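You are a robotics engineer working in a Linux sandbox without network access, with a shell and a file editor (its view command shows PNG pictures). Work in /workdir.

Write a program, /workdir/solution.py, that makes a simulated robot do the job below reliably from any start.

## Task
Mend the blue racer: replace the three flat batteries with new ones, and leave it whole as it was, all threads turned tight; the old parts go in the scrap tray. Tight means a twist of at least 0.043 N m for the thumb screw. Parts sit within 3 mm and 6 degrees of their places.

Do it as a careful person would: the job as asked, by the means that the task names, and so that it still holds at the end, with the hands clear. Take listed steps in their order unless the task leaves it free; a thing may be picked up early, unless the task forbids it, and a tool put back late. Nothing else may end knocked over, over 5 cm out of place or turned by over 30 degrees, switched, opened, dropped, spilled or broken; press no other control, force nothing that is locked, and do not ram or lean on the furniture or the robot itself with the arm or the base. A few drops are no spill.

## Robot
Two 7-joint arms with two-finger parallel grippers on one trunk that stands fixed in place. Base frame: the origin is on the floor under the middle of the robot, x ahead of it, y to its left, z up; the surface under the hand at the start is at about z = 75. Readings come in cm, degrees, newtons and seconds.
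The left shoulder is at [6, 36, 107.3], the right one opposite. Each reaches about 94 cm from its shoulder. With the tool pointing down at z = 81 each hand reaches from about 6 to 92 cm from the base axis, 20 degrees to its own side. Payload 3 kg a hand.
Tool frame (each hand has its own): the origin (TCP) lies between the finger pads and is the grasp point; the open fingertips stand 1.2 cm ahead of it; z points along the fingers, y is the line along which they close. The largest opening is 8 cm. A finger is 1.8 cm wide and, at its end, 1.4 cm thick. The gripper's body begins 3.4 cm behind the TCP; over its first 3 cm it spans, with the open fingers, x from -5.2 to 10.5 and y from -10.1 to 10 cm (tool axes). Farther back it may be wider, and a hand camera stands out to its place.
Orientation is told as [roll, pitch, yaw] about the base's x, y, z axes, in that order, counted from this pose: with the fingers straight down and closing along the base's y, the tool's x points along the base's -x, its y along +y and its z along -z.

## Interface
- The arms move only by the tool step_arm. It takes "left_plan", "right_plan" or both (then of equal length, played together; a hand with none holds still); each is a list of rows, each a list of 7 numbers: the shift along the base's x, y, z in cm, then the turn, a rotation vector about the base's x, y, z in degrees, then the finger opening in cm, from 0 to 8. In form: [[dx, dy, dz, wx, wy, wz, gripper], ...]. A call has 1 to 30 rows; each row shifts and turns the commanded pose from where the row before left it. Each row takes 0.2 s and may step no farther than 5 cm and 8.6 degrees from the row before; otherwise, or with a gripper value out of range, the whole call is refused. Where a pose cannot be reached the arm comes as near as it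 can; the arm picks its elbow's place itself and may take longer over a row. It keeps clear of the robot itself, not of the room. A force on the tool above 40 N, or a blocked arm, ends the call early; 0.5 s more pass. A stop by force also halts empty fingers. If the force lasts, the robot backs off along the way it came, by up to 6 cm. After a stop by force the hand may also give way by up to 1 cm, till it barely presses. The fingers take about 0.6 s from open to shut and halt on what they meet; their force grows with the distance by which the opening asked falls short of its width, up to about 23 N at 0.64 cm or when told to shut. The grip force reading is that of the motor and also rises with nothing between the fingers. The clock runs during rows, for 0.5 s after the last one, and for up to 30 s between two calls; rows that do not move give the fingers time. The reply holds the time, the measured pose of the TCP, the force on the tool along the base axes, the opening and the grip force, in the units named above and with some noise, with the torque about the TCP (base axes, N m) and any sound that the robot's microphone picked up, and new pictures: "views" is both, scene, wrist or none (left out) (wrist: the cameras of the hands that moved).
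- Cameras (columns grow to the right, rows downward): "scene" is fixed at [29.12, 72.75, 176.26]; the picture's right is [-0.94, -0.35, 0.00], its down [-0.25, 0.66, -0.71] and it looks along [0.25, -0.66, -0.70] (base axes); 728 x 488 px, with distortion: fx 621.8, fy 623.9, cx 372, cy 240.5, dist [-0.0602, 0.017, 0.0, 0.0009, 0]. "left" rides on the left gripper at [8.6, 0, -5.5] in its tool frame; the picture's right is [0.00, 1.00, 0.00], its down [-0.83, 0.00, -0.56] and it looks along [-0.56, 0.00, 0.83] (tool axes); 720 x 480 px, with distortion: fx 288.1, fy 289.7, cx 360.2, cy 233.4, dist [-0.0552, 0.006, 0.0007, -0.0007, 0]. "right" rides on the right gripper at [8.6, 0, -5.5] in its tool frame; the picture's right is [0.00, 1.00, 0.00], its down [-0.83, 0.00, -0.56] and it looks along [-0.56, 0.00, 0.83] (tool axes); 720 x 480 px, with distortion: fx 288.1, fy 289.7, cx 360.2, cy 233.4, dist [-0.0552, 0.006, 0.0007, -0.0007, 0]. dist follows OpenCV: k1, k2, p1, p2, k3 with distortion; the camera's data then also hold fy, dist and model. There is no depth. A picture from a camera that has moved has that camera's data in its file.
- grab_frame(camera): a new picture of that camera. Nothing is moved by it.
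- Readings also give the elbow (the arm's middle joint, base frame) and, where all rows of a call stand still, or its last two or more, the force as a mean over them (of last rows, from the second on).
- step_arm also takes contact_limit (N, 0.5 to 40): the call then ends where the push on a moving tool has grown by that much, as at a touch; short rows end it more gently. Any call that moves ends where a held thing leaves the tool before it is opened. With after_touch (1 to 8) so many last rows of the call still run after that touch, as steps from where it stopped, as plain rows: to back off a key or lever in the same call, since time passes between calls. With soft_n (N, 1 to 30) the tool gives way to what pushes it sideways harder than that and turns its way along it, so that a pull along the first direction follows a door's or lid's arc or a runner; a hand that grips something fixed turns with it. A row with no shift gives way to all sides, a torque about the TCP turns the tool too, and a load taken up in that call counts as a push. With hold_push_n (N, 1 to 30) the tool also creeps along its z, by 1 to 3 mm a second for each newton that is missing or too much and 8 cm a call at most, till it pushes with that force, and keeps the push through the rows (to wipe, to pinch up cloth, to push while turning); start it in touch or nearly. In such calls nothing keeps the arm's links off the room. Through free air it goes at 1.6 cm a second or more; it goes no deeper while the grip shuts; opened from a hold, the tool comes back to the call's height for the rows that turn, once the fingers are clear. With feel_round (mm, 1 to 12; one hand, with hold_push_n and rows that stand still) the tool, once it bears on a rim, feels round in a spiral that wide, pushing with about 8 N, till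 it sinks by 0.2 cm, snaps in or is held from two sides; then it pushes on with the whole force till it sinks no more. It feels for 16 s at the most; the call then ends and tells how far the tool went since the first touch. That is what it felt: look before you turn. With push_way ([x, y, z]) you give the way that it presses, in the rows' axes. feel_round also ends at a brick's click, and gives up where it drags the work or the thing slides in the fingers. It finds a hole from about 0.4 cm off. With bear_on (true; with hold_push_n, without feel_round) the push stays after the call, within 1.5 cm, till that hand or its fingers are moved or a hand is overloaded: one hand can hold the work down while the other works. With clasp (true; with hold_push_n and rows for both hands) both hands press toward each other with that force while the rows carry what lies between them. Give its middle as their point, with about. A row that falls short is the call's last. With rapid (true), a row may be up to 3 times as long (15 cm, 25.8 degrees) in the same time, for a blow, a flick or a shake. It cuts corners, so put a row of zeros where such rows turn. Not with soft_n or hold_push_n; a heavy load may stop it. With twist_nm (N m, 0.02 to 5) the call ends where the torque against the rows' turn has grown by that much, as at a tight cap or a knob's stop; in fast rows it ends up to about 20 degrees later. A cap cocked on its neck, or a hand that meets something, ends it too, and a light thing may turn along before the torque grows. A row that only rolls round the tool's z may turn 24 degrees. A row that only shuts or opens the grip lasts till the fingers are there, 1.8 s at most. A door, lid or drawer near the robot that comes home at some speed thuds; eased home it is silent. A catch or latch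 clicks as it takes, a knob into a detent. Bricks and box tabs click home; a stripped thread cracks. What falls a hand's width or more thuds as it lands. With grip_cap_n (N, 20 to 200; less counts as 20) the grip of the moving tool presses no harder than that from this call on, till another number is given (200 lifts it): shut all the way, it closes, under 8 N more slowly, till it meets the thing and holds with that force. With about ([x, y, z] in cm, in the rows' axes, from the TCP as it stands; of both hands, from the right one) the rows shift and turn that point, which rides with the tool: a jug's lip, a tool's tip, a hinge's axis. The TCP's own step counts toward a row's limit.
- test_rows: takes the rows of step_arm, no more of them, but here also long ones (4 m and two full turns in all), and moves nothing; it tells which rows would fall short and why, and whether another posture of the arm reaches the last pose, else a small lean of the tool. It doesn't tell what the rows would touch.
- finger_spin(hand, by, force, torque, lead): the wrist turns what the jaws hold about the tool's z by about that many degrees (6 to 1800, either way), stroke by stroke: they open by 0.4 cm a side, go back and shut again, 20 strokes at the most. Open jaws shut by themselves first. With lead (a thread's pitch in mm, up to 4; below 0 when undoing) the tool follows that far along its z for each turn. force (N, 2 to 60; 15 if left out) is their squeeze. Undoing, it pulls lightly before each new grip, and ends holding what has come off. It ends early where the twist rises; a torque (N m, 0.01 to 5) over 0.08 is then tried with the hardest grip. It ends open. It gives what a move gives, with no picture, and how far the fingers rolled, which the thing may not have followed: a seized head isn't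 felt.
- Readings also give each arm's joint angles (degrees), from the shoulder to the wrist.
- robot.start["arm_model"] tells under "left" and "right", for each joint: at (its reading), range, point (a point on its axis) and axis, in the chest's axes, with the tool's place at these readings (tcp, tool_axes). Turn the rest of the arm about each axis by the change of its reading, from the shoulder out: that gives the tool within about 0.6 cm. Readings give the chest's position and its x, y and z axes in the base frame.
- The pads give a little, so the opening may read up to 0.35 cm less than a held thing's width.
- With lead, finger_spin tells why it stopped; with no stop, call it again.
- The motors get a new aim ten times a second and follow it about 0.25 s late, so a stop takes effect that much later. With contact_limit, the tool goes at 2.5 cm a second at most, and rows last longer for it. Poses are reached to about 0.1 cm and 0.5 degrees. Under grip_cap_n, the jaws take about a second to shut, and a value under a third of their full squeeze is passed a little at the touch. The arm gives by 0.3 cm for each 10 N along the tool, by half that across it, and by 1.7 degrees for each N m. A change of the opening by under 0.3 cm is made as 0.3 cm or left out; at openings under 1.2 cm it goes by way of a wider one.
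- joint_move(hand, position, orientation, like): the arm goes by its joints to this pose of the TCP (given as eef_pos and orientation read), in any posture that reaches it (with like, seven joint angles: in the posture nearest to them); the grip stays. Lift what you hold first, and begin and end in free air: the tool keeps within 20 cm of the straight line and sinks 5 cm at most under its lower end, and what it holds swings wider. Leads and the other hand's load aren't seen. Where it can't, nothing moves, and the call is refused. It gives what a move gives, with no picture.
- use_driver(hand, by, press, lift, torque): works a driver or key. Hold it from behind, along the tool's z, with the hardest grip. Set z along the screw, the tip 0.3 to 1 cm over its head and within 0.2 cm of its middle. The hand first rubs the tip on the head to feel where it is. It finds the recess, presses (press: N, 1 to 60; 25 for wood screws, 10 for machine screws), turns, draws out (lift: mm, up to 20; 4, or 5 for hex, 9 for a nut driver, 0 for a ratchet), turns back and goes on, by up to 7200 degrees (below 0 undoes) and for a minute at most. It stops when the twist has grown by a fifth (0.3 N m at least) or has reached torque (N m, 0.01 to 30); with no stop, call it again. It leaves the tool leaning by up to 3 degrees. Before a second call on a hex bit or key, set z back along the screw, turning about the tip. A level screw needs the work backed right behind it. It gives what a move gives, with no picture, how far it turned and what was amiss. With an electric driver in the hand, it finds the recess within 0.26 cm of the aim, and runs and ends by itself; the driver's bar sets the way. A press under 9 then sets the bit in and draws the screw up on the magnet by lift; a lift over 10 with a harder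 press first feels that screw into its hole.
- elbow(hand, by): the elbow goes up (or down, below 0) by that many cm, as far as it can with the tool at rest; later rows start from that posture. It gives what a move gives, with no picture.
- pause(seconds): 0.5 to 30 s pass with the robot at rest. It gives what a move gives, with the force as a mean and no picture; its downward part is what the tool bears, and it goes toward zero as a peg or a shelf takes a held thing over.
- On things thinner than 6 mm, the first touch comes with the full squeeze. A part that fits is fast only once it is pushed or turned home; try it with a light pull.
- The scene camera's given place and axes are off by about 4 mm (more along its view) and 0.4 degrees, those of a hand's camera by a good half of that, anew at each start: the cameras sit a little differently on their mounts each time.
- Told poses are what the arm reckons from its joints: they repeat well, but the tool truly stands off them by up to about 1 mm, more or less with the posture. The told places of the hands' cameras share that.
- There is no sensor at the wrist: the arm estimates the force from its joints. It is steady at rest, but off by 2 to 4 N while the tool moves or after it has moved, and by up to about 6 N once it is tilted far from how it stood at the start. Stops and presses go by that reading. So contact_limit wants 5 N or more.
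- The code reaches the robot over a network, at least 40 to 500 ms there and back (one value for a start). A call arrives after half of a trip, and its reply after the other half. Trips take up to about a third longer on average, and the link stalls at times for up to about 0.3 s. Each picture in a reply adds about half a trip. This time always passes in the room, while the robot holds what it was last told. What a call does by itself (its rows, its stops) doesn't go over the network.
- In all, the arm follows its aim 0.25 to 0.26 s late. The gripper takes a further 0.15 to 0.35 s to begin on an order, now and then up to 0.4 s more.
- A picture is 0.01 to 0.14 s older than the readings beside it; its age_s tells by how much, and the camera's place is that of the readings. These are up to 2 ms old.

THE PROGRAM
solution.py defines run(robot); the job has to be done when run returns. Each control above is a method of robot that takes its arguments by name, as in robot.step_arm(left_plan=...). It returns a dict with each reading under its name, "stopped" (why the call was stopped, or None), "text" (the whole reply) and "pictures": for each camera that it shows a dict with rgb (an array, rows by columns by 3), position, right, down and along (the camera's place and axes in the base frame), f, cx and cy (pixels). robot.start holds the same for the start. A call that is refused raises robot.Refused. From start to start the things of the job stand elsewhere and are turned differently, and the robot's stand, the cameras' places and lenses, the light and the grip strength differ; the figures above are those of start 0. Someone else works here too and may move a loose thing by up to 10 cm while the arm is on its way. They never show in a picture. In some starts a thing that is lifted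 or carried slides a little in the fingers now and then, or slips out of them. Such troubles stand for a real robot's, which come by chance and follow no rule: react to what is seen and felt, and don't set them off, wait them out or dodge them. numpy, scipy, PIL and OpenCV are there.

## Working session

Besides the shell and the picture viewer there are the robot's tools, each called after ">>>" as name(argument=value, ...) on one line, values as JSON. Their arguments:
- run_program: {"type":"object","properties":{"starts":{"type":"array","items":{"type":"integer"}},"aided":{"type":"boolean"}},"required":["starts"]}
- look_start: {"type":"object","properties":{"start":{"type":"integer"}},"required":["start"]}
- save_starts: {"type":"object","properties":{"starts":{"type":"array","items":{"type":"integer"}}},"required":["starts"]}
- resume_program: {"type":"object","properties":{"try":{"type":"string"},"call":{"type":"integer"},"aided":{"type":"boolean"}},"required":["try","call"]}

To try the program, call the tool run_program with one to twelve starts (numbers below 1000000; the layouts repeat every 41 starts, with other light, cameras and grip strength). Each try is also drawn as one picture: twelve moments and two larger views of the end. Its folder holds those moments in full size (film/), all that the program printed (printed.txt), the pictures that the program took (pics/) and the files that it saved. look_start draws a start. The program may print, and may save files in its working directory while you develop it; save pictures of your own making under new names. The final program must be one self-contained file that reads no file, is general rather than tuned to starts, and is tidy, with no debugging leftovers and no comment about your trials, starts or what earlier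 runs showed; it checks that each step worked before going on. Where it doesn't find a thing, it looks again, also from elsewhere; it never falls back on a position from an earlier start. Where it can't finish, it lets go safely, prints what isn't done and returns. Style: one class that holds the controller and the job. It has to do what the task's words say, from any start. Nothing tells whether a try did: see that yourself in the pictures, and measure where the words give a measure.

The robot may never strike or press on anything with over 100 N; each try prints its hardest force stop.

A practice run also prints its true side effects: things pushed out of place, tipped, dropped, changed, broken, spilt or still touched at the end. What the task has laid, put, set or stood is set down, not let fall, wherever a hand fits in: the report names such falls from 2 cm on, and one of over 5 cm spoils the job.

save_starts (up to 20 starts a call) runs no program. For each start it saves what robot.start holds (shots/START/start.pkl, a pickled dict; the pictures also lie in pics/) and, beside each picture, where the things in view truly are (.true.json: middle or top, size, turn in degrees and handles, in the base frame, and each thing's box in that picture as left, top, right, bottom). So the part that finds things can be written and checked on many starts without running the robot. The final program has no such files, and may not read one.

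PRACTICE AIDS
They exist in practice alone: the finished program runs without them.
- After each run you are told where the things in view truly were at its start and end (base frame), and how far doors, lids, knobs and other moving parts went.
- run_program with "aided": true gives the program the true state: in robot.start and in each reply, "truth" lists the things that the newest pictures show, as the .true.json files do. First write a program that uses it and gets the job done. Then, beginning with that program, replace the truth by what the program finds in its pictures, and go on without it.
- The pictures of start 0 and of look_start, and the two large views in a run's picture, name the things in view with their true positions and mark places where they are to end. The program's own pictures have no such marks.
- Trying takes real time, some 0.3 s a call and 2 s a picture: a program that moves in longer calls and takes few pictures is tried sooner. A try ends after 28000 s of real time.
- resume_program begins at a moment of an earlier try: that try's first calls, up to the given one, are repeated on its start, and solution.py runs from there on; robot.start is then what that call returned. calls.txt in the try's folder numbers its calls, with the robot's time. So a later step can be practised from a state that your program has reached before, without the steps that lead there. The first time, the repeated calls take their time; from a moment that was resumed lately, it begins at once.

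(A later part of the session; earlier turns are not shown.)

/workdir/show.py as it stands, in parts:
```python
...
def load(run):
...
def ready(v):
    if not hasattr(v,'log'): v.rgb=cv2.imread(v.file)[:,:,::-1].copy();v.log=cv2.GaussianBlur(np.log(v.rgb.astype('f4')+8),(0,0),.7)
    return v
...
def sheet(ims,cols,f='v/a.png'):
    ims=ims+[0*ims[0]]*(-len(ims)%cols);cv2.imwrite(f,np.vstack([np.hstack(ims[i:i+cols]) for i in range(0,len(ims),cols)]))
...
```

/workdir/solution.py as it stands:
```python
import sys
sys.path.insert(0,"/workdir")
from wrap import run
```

```bash
cd /workdir && grep -E "touch<lift_out" runs/041_start3[056]/log.txt runs/039_start2[12]/log.txt | sed 's/Mz.* w / w /; s/stopped.*//; s/touch<lift_out<pick//' | cut -c6-130 | awk 'NR%1==0' | grep -v "w 4\." ; grep -vE "PIC" runs/041_start36/log.txt | awk "/^c283 /,/^c288 /" | cut -c1-170; tail -n +1 runs/041_start36/calls.txt | sed -n '292,299p' | cut -c1-250
```

```text
041_start30/log.txt:c179 391.7 l  [78.31, -0.37, 84.46] [-0.2, -8.0, -90.1] Fz 0.6  w 6.19 j [14, 25, -60] 
041_start30/log.txt:c221 456.1 l  [78.37, 1.86, 84.33] [-0.2, 0.2, -90.3] Fz 1.3  w 6.26 j [17, 19, -59] 
041_start30/log.txt:c263 519.0 l  [78.27, 4.39, 84.32] [0.0, 0.0, -90.6] Fz 1.0  w 6.24 j [14, 17, -60] 
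041_start35/log.txt:c191 379.7 l  [78.29, -0.25, 84.42] [0.0, -8.0, -90.0] Fz 1.0  w 6.17 j [14, 24, -60] 
041_start35/log.txt:c232 437.0 l  [78.35, 1.94, 84.32] [0.0, 0.3, -89.7] Fz 0.5  w 6.15 j [17, 18, -59] 
041_start35/log.txt:c272 493.6 l  [78.23, 4.41, 84.32] [-0.1, 0.3, -90.0] Fz 0.7  w 6.16 j [14, 17, -60] 
041_start36/log.txt:c180 383.2 r  [78.35, -5.37, 84.33] [-0.1, 0.0, 90.0] Fz 1.3  w 6.24 j [11, 20, -59] 
041_start36/log.txt:c229 460.3 l  [78.26, -2.64, 84.47] [-0.2, -12.0, -90.0] Fz 0.4  w 6.2 j [13, 31, -59] 
041_start36/log.txt:c292 577.5 r  [78.18, -0.51, 84.58] [-0.2, -1.8, 89.5] Fz 3.0  w 6.2 j [14, 29, -56] 
041_start36/log.txt:c325 653.5 l  [78.3, -0.26, 84.43] [0.1, -7.9, -90.7] Fz 1.0  w 6.16 j [11, 30, -59] 
039_start21/log.txt:c192 367.8 r  [78.24, -5.46, 84.21] [-0.2, 0.0, 89.8] Fz 0.8  w 6.23 j [15, 14, -61] 
039_start21/log.txt:c233 433.1 l  [78.32, -2.56, 84.48] [0.2, -12.1, -90.2] Fz 0.3  w 6.19 j [16, 22, -62] 
039_start21/log.txt:c275 489.9 l  [78.32, -0.17, 84.43] [0.0, -7.9, -90.3] Fz 1.1  w 6.25 j [16, 19, -62] 
039_start22/log.txt:c181 378.2 r  [78.25, -5.44, 84.33] [-0.1, -0.2, 90.0] Fz 2.2  w 6.24 j [12, 18, -60] 
039_start22/log.txt:c219 435.1 r  [78.3, -3.0, 84.3] [0.0, 0.0, 89.8] Fz 1.1  w 6.24 j [17, 15, -60] 
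039_start22/log.txt:c257 490.7 r  [78.25, -0.57, 84.34] [0.0, -2.0, 89.5] Fz 0.7  w 6.17 j [20, 13, -60] 
292 577.5 s step_arm
293 578.4 s step_arm
294 579.5 s step_arm
295 582.0 s step_arm
296 583.3 s step_arm
297 585.0 s step_arm
298 587.3 s step_arm
299 589.0 s step_arm
```

```bash
cd /workdir && grep -vE "PIC" runs/041_start36/log.txt | awk "/PLAN a flat battery right .78.2., -0.5/,/^c299 /" | grep -vE "settle|fit see<" | sed 's/Mz.* w / w /'| cut -c1-150 | head -20; grep -E "^c29[0-7]" runs/041_start36/log.txt | sed 's/.* j /j /' | cut -c1-30; python3 - <<'E'
import show as S, final as F, numpy as np,pickle,cv2
views,fits=S.load('041_start36')
vs=[v for v in views if 283<v.call<304][:4]
ims=[]
for v in vs:
    S.ready(v);im=(255*(v.rgb/255.)**.6).astype('u1')[:,:,::-1].copy()[100:,100:620];cv2.putText(im,str(v.call),(5,20),0,.7,(0,255,255));ims.append(im)
S.sheet(ims,3)
E
```

```text
   PLAN a flat battery right [78.26, -0.51, 84.59, 89.99, -2.0] cost 15.6 (-0.37, 90, 0, 0)
c282 565.2 r travel<reach_for<take [78.27, -0.5, 88.73] [-0.3, -1.8, 90.0] Fz -0.5  w 6.2 j [14, 30, -56]  
   SEE a flat battery True [78.18, -0.51, 83.02, 179.71, -0.0] err ([0.58, 0.09, 0.02], -91.0, 0)
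c284 567.1 r descend<reach_for<take [78.13, -0.6, 86.92] [-0.3, -1.8, 90.0] Fz 1.3  w 6.2 j [13, 29, -56]  
   SEE a flat battery True [78.24, -0.47, 83.02, 179.37, -0.0] err ([0.64, 0.13, 0.02], -91.0, 0)
c290 574.5 r reach_for<take<scrap [78.22, -0.53, 84.59] [-0.3, -1.8, 89.5] Fz 3.0  w 6.2 j [14, 29, -56] stopped in row 9 (right hand): the force on t
c291 575.6 r reach_for<take<scrap [78.24, -0.52, 84.66] [-0.3, -1.8, 89.5] Fz 2.2  w 6.2 j [14, 29, -56]  
c292 577.5 r touch<lift_out<pick [78.18, -0.51, 84.58] [-0.2, -1.8, 89.5] Fz 3.0  w 6.2 j [14, 29, -56] stopped in row 6 (right hand): the force on th
c293 578.4 r lift_out<pick<take [78.21, -0.52, 84.58] [-0.2, -1.8, 89.5] Fz 2.6  w 6.2 j [14, 28, -56]  
c295 582.0 r lift_out<pick<take [77.97, -0.4, 84.84] [0.1, -1.8, 89.7] Fz 3.9  w 4.8 j [14, 29, -56]  
c296 583.3 r close_on<lift_out<pick [77.97, -0.4, 84.84] [0.1, -1.8, 89.7] Fz 4.0  w 4.8 j [14, 29, -56]  
c297 585.0 r lift_out<pick<take [77.68, -0.18, 85.62] [0.7, -2.0, 89.9] Fz 3.2  w 2.89 j [14, 29, -56] stopped in row 4 (right hand): the held thing l
PRINT c297 a flat battery left the fingers
c298 587.3 r clear_hand [77.73, -0.1, 85.7] [0.7, -1.6, 90.0] Fz -0.2  w 3.71 j [14, 29, -56]  
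c299 589.0 r clear_hand [78.01, -0.41, 88.94] [-0.4, -1.9, 89.5] Fz -0.2  w 3.71 j [13, 29, -55]  
j [14, 29, -56] stopped in row
j [14, 29, -56]  
j [14, 29, -56] stopped in row
j [14, 28, -56]  
j [14, 29, -56]  
j [14, 29, -56]  
j [14, 29, -56]  
j [14, 29, -56] stopped in row
```

View /workdir/v/a.png

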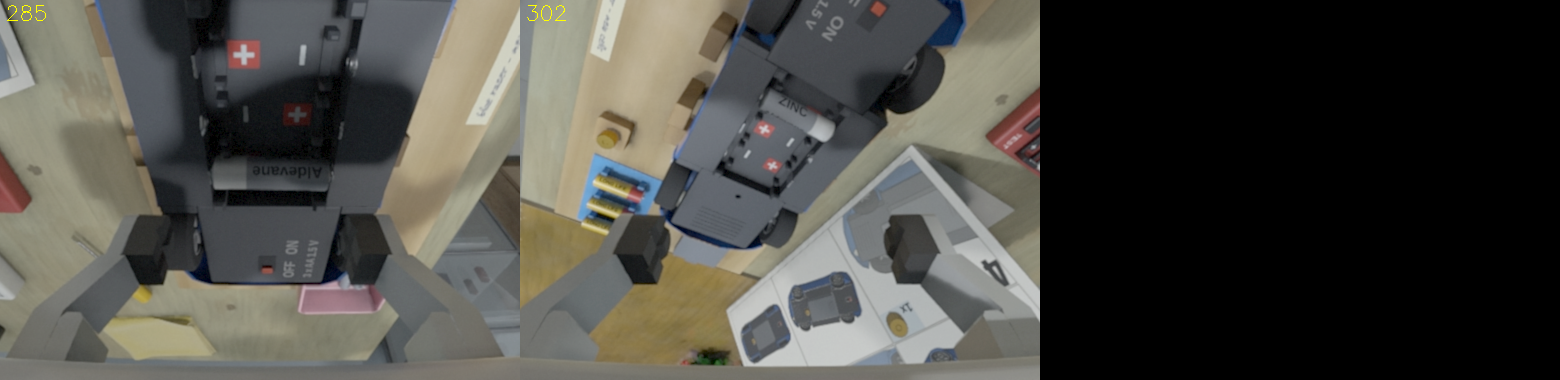

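```bash
cd /workdir && cat > t13.py <<'E'
import pickle,sys,glob
for d in sorted(glob.glob('runs/'+sys.argv[1])):
    views,fits=pickle.load(open(d+'/fits.pkl','rb'));last=None;o=[]
    for v in views:
        for t in v.truth:
            if t['name']==sys.argv[2]:
                k=(*t['centre'],t['yaw'],t['tilt'])
                if last is None or max(abs(a-b)/s for a,b,s in zip(k,last,(.25,.25,.25,1.5,1.5)))>1: o.append(f'c{v.call}:{k}');last=k
    print(d[5:],*o)
E
python3 t13.py '0[34][189]_start*' 'blue racer' | grep -v 031_ | cut -c1-250;  grep -vE "PIC| fit " runs/041_start36/log.txt | awk "/^c178 /,/^c196 /" | sed 's/Mz.* w / w /; s/ j \[[^]]*\]//'| cut -c1-140 | grep -v settle
```

```text
038_start0 c0:(73.3, -8.2, 80.5, -90.0, 0)
038_start19 c0:(68.3, 6.8, 80.5, -90.0, 0)
039_start14 c0:(63.3, 6.8, 80.5, -90.0, 0)
039_start18 c0:(68.3, 6.8, 80.5, -90.0, 0)
039_start20 c0:(73.3, 6.8, 80.5, -90.0, 0)
039_start21 c0:(78.3, -3.2, 80.5, -90.0, 0)
039_start22 c0:(78.3, -3.2, 80.5, -90.0, 0)
039_start25 c0:(68.3, -3.2, 80.5, -90.0, 0)
039_start27 c0:(73.3, -8.2, 80.5, -90.0, 0)
039_start6 c0:(63.3, -3.2, 80.5, -90.0, 0)
041_start10 c0:(63.3, 11.8, 80.5, -90.0, 0)
041_start28 c0:(73.3, 1.8, 80.5, -90.0, 0)
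041_start29 c0:(73.3, 6.8, 80.5, -90.0, 0)
041_start30 c0:(78.3, 1.8, 80.5, -90.0, 0)
041_start31 c0:(68.3, 6.8, 80.5, -90.0, 0)
041_start32 c0:(68.3, -3.2, 80.5, -90.0, 0)
041_start33 c0:(63.3, 6.8, 80.5, -90.0, 0)
041_start34 c0:(73.3, -3.2, 80.5, -90.0, 0)
041_start35 c0:(78.3, 1.8, 80.5, -90.0, 0)
041_start36 c0:(78.3, -3.2, 80.5, -90.0, 0) c243:(77.6, -3.2, 80.5, -90.0, 0) c302:(78.3, -3.2, 80.5, -91.0, 0)
c179 380.9 r reach_for<take<scrap [78.35, -5.38, 84.58] [-0.1, 0.1, 90.0] Fz 1.5  w 6.24  
c180 383.2 r touch<lift_out<pick [78.35, -5.37, 84.33] [-0.1, 0.0, 90.0] Fz 1.3  w 6.24 stopped in row 8 (right hand): the force on the tool
c181 384.1 r lift_out<pick<take [78.35, -5.37, 84.34] [-0.1, 0.0, 89.9] Fz 1.0  w 6.24  
c185 389.6 r lift_out<pick<take [78.31, -5.36, 84.61] [-0.1, 0.1, 90.0] Fz 0.6  w 4.8  
c186 390.9 r close_on<lift_out<pick [78.31, -5.36, 84.61] [-0.1, 0.0, 90.0] Fz 0.7  w 4.8  
c187 393.2 r lift_out<pick<take [78.36, -5.4, 85.81] [-0.1, 0.0, 90.0] Fz -0.8  w 4.8  
c188 395.5 r lift_out<pick<take [74.19, -6.63, 85.92] [-0.1, 0.0, 90.0] Fz -0.4  w 4.8  
c189 397.8 r touch<lift_out<pick [74.2, -6.55, 85.49] [-0.1, 0.1, 90.0] Fz 0.9  w 4.8 stopped in row 8 (right hand): the force on the tool c
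c190 399.0 r lift_out<pick<take [74.23, -6.69, 85.46] [-0.1, 0.1, 90.0] Fz 0.0  w 5.81  
c191 400.5 r lift_out<pick<take [74.23, -6.68, 84.56] [-0.1, 0.0, 90.0] Fz 1.0  w 5.81  
c192 402.8 r close_on<lift_out<pick [74.23, -6.68, 84.57] [-0.1, 0.0, 90.0] Fz 1.3  w 4.95  
c193 404.1 r pick<take<scrap [74.2, -6.68, 85.38] [-0.1, 0.0, 90.0] Fz -2.0  w 4.95  
c194 405.2 r carry<travel<scrap [74.2, -6.66, 86.27] [-0.1, 0.0, 90.0] Fz -0.8  w 4.95  
c195 407.1 r carry<travel<scrap [67.8, -6.64, 86.22] [-0.1, 0.0, 90.0] Fz -0.3  w 4.95  
c196 411.4 r carry<travel<scrap [69.29, 17.74, 86.34] [-0.1, -15.9, 0.1] Fz -0.7  w 4.95  
```

```bash
cd /workdir && wc -l p1.py p2.py && cat build.sh && cat p1.py
```

```text
  298 p1.py
 1227 p2.py
 1525 total
#!/bin/sh
cd /workdir; cat p1.py p2.py > final.py; python3 -c "import final" || exit 1
if [ "$1" = final ]; then cp final.py solution.py; else printf 'import sys\nsys.path.insert(0,"/workdir")\nfrom wrap import run\n' > solution.py; fi
"""Changes the three batteries of the blue racer.

Lengths are in cm, angles in degrees and forces in newtons. A frame is a 4 x 4 pose.
A stance of a hand is [x, y, z, yaw, tilt]. In the hand's frame z points away from the
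fingertips, y is the line along which they close, and the camera sits on the -x side.
In the car's frame the origin is the middle of the battery bay, level with the upturned
chassis; x runs from the screw to the switch and y toward the screw's stand.
"""
from collections import namedtuple
from itertools import chain, product
from types import SimpleNamespace

import cv2
import numpy as np
from scipy.optimize import least_squares
from scipy.spatial.transform import Rotation


# ---------------------------------------------------------------------------- geometry

def pose(at=(0, 0, 0), yaw=0, tilt=0):
    """The frame at a point, tilted about its y axis and then turned about the vertical."""
    cy, ct = np.cos(np.radians([yaw, tilt]))
    sy, st = np.sin(np.radians([yaw, tilt]))
    return np.array([[cy * ct, -sy, cy * st, at[0]], [sy * ct, cy, sy * st, at[1]],
                     [-st, 0, ct, at[2]], [0, 0, 0, 1]])


def frame_of(stance):
    return pose(stance[:3], *stance[3:])


def stance_of(frame):
    angles = np.arctan2([-frame[0, 1], -frame[2, 0]], [frame[1, 1], frame[2, 2]])
    return np.r_[frame[:3, 3], np.degrees(angles)]


def place(frame, points):
    return np.asarray(points, float) @ frame[:3, :3].T + frame[:3, 3]


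def within(frame, other):
    """The other frame as it is seen from the first."""
    return np.linalg.inv(frame) @ other


def nudge(frame, change, axes):
    """Shifts a frame, and turns it about its own origin, along the given axes."""
    moved = frame.copy()
    moved[:3, 3] += axes @ change[:3]
    moved[:3, :3] = cv2.Rodrigues(axes @ np.radians(change[3:6]))[0] @ frame[:3, :3]
    return moved


def grid(xs, ys, zs):
    return np.array(list(product(xs, ys, zs)), float)


def slab(half_x, half_y, low, high, radius=0, at=(0, 0)):
    """The corners of an upright block with rounded edges."""
    arc = np.radians(np.arange(0, 91, 15))
    corner = np.c_[half_x - radius * (1 - np.cos(arc)), half_y - radius * (1 - np.sin(arc))]
    points = [[*(p * [sx, sy] + at), z] for p in corner
              for sx, sy, z in product((1, -1), (1, -1), (low, high))]
    return np.unique(np.round(points, 4), axis=0)


def disc(radius, low, high, at=(0, 0)):
    return slab(radius, radius, low, high, radius, at)


def rod(radius, start, end):
    """A cylinder along x."""
    return disc(radius, start, end)[:, ::-1]


def ring(*radii):
    """Level shifts in eight directions, for each of the radii."""
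    return [radius * np.array([np.cos(way), np.sin(way), 0]) for radius in radii
            for way in np.radians([0, 180, 90, 270, 45, 225, 135, 315])]


def distance(frame, other):
    return np.linalg.norm(frame[:3, 3] - other[:3, 3])


def intrusion(obstacles, points, margin):
    """How deep the deepest of the points is in one of the blocks."""
    frames, halves = obstacles
    local = frames[..., :3] @ points.T + frames[..., 3:]
    inside = (halves + margin - abs(local[:, :2])).min(1)
    return max(np.minimum(inside, -local[:, 2]).max(), 0)


def headroom(obstacles, points, margin):
    """How far the points have to rise to be above all of the blocks."""
    frames, halves = obstacles
    local = frames[..., :3] @ points.T + frames[..., 3:]
    return -local[:, 2][(abs(local[:, :2]) < halves + margin).all(1)].min()


# ------------------------------------------------------------------------------ vision

# Colours, as weights on the logarithms of red, green and blue, and the step of an edge.
WARM, ORANGE, RED, PINK, LIGHT = np.float32(
    [[.5, .5, -1], [1, 0, -1], [1, -1, 0], [1, -2, 1], [.33, .34, .33]])
CONTRAST = 0.2
RIM_POINTS = 72


def mounted(view, mount):
    """Corrects the told place of a view's camera by a shift and a turn in its own axes."""
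    view.at = view.told_at + mount[:3] @ view.told_axes
    view.axes = cv2.Rodrigues(np.radians(mount[3:6]))[0] @ view.told_axes
    return view


def project(view, points):
    ray = (np.asarray(points, float) - view.at) @ view.axes.T
    depth = np.maximum(ray[..., 2], 1e-3)
    x, y = np.clip(ray[..., 0] / depth, -2, 2), np.clip(ray[..., 1] / depth, -2, 2)
    k1, k2, p1, p2, k3 = view.distortion
    r = x * x + y * y
    gain = 1 + r * (k1 + r * (k2 + r * k3))
    return view.centre + view.focal * np.stack(
        [x * gain + 2 * p1 * x * y + p2 * (r + 2 * x * x),
         y * gain + 2 * p2 * x * y + p1 * (r + 2 * y * y)], -1)


def hide(view, points):
    """Marks the part of a view that a convex shape covers."""
    hull = cv2.convexHull(project(view, points).round().astype(np.int32))
    cv2.fillConvexPoly(view.clear, hull, 0)
    cv2.polylines(view.clear, [hull], True, 0, 6)


def shade(view, colour):
    """The view as an image of one colour."""
    if tuple(colour) not in view.shades:
        view.shades[tuple(colour)] = view.log @ colour
    return view.shades[tuple(colour)]


def without(view, points):
    """A copy of a view in which a convex shape hides what lies behind it."""
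    masked = SimpleNamespace(**{**vars(view), "clear": view.clear.copy()})
    hide(masked, points)
    return masked


def sample(image, pixels):
    table = pixels.astype(np.float32).reshape(-1, pixels.shape[-2], 2)
    return cv2.remap(image, table, None, cv2.INTER_LINEAR).reshape(pixels.shape[:-1])


def rim(flat, count):
    """Evenly spread points round the convex hull of flat points, as weights on those
    points, with the outward normal at each."""
    order = cv2.convexHull(flat.astype(np.float32), returnPoints=False)[:, 0]
    sides = flat[np.roll(order, -1)] - flat[order]
    lengths = np.linalg.norm(sides, axis=1)
    ends = np.cumsum(lengths)
    run = (np.arange(count) + .5) / count * ends[-1]
    side = np.searchsorted(ends, run)
    back = (ends[side] - run) / lengths[side]
    weights = np.zeros((count, len(flat)))
    weights[np.arange(count), order[side]] = back
    weights[np.arange(count), np.roll(order, -1)[side]] = 1 - back
    return weights, sides[side, ::-1] * [1, -1] / lengths[side, None]


def outline(view, frame, shape, axes):
    """The pixels in clear sight on a convex shape's outline, their outward normals, and
    how they move with the shape."""
    points = place(frame, shape)
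    ray = (points - view.at) @ view.axes.T
    if ray[:, 2].min() < 1:
        return None
    weights, normals = rim(ray[:, :2] / ray[:, 2:], RIM_POINTS)
    points = weights @ points
    pixels = project(view, points)
    seen = sample(view.clear, pixels) > 0
    if seen.sum() < 12:
        return None
    ways = [*axes.T, *(np.cross(np.radians(axis), points - frame[:3, 3]) for axis in axes.T)]
    motion = np.stack([project(view, points + .01 * way) - pixels for way in ways], -1) * 100
    return pixels[seen], normals[seen], motion[seen]


def fit(views, parts, frame, slack, span=0, axes=None):
    """Moves a model until its outlines lie on the edges in the views.

    Each part is a convex shape with the colour in which it stands out. The slack is the
    doubt in each shift and turn; the span is how far to try level shifts first. Returns
    the frame, the share of the outlines in sight that was found (its match), and how many
    whole outlines that is worth (its support).
    """
    if axes is None:
        axes = pose(yaw=stance_of(frame)[3])[:3, :3]
    pairs = [(view, shape, shade(view, colour)) for view in views for shape, colour in parts]

    def outlines(at):
        traced = [(outline(view, at, shape, axes), image) for view, shape, image in pairs]
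        return [(*line, image) for line, image in traced if line]

    if span:
        steps = np.linspace(-span, span, 2 * int(min(span / .07, 15)) + 1)
        shifts = grid(steps, steps if slack[1] > .05 else [0], [0])
        score = -1e-3 * np.linalg.norm(shifts, axis=1)
        for pixels, normals, motion, image in outlines(frame):
            moved = pixels + np.einsum("nij,sj->sni", motion[..., :3], shifts)
            rise = sample(image, moved - 2.5 * normals) - sample(image, moved + 2.5 * normals)
            score += np.tanh(rise / (2 * CONTRAST)).sum(1)
        frame = nudge(frame, np.r_[shifts[score.argmax()], 0, 0, 0], axes)
    # The seventh unknown is by how many pixels the outlines look swollen.
    change, stiffness = np.zeros(7), np.r_[np.maximum(slack, 1e-4), .7] ** -2
    for reach in (7, 5, 4, 3, 3, 3):
        lines = outlines(nudge(frame, change, axes))
        if not lines:
            return SimpleNamespace(frame=frame, match=0.0, support=0.0)
        across = np.arange(-reach - 1.5, reach + 1.6, .25)
        offsets, slopes, gaps, weights = across[6:-6], [], [], []
        for pixels, normals, motion, image in lines:
            cut = sample(image, pixels[:, None] + normals[:, None] * (across + change[6])[:, None])
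            rise = cut[:, :-12] - cut[:, 12:]
            best = (rise * np.exp(-.5 * (offsets / reach) ** 2)).argmax(1)
            top = rise[np.arange(len(best)), best]
            peak = (rise - .6 * top[:, None]).clip(0) * (abs(offsets - offsets[best, None]) < 2.1)
            gaps.append(peak @ offsets / (peak.sum(1) + 1e-9))
            weights.append((top / CONTRAST - .3).clip(0, 1))
            slopes.append(np.c_[np.einsum("ni,nij->nj", normals, motion), np.ones(len(best))])
        slopes, gaps, weights = map(np.concatenate, (slopes, gaps, weights))
        step = np.zeros(7)
        for _ in range(4):
            trust = slopes.T * weights / (1 + ((gaps - slopes @ step) * 4 / reach) ** 2) ** 2 / 4
            step = np.linalg.solve(trust @ slopes + np.diag(stiffness),
                                   trust @ gaps - stiffness * change)
        change += step
    hits = (weights > .3) & (abs(gaps - slopes @ step) < 1.3)
    return SimpleNamespace(frame=nudge(frame, change, axes), match=hits.mean(),
                           support=(hits - .35).sum() / RIM_POINTS / .65)


def band(views, frame, colour):
    """How much more of a colour a battery shows at its plus end than along its barrel."""
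    points, steps = place(frame, grid(np.linspace(-2, 2, 13), (-.3, 0, .3), [.2])), []
    for view in views:
        pixels = project(view, points)
        if sample(view.clear, pixels)[15:].all():
            values = sample(shade(view, colour), pixels)
            steps.append(np.median(values[-6:]) - np.median(values[15:27]))
    return np.median(steps) if steps else 0


def sweep(views, parts, tilt, middle, half, heights, yaws, cell, count):
    """The likeliest frames of a model that lies at one of the heights, anywhere within
    half of the middle, judged on the views as laid flat on a map of square cells."""
    shapes = [place(pose(tilt=tilt), shape) for shape, _ in parts]
    size, pad = int(half / cell), int(np.abs(np.concatenate(shapes)).max() * 1.5 / cell) + 1
    steps = np.arange(-size, size + 1) * cell
    ground = np.stack(np.meshgrid(middle[0] + steps, middle[1] + steps, 0, indexing="ij"), -1)
    ways = np.radians(np.arange(8) * 22.5)
    ways = np.round(2.5 * np.c_[np.cos(ways), np.sin(ways)]).astype(int)
    width, found = len(steps), []
    for height in heights:
        fields = []
        for shape, (_, colour) in zip(shapes, parts):
            field, seen = np.zeros((8, width, width), np.float32), 0
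            for view in views:
                pixels = project(view, ground[:, :, 0] + UP * (height + shape[:, 2].mean()))
                flat = cv2.blur(sample(shade(view, colour), pixels), (2, 2))
                clear = cv2.erode(sample(view.clear, pixels), np.ones((7, 7)), borderValue=0)
                for layer, way in zip(field, ways):
                    rise = np.roll(flat, way, (0, 1)) - np.roll(flat, -way, (0, 1))
                    layer += clear * np.tanh(rise / (2 * CONTRAST))
                seen = seen + clear
            field = np.pad(field / np.maximum(seen, min(2, len(views))), [(0,), (pad,), (pad,)])
            fields.append([*field, *-field])
        scores = np.zeros((len(yaws), width, width), np.float32)
        for score, yaw in zip(scores, yaws):
            for shape, field in zip(shapes, fields):
                flat = place(pose(yaw=yaw), shape)[:, :2]
                weights, normals = rim(flat, 32)
                layers = np.round(np.arctan2(normals[:, 1], normals[:, 0]) * 8 / np.pi)
                for (i, j), layer in zip((weights @ flat / cell).round().astype(int) + pad, layers):
                    score += field[int(layer)][i:i + width, j:j + width]
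        best = scores.max(0)
        peaks = np.argwhere(best == cv2.dilate(best, np.ones((9, 9))))
        for i, j in peaks[np.argsort(-best[tuple(peaks.T)])[:count]]:
            at = ground[i, j, 0] + UP * height
            found.append((best[i, j], pose(at, yaws[scores[:, i, j].argmax()], tilt)))
    frames = []
    for _, frame in sorted(found, key=lambda entry: -entry[0]):
        if all(distance(frame, other) > 9 * cell for other in frames):
            frames.append(frame)
    return frames[:count]
```

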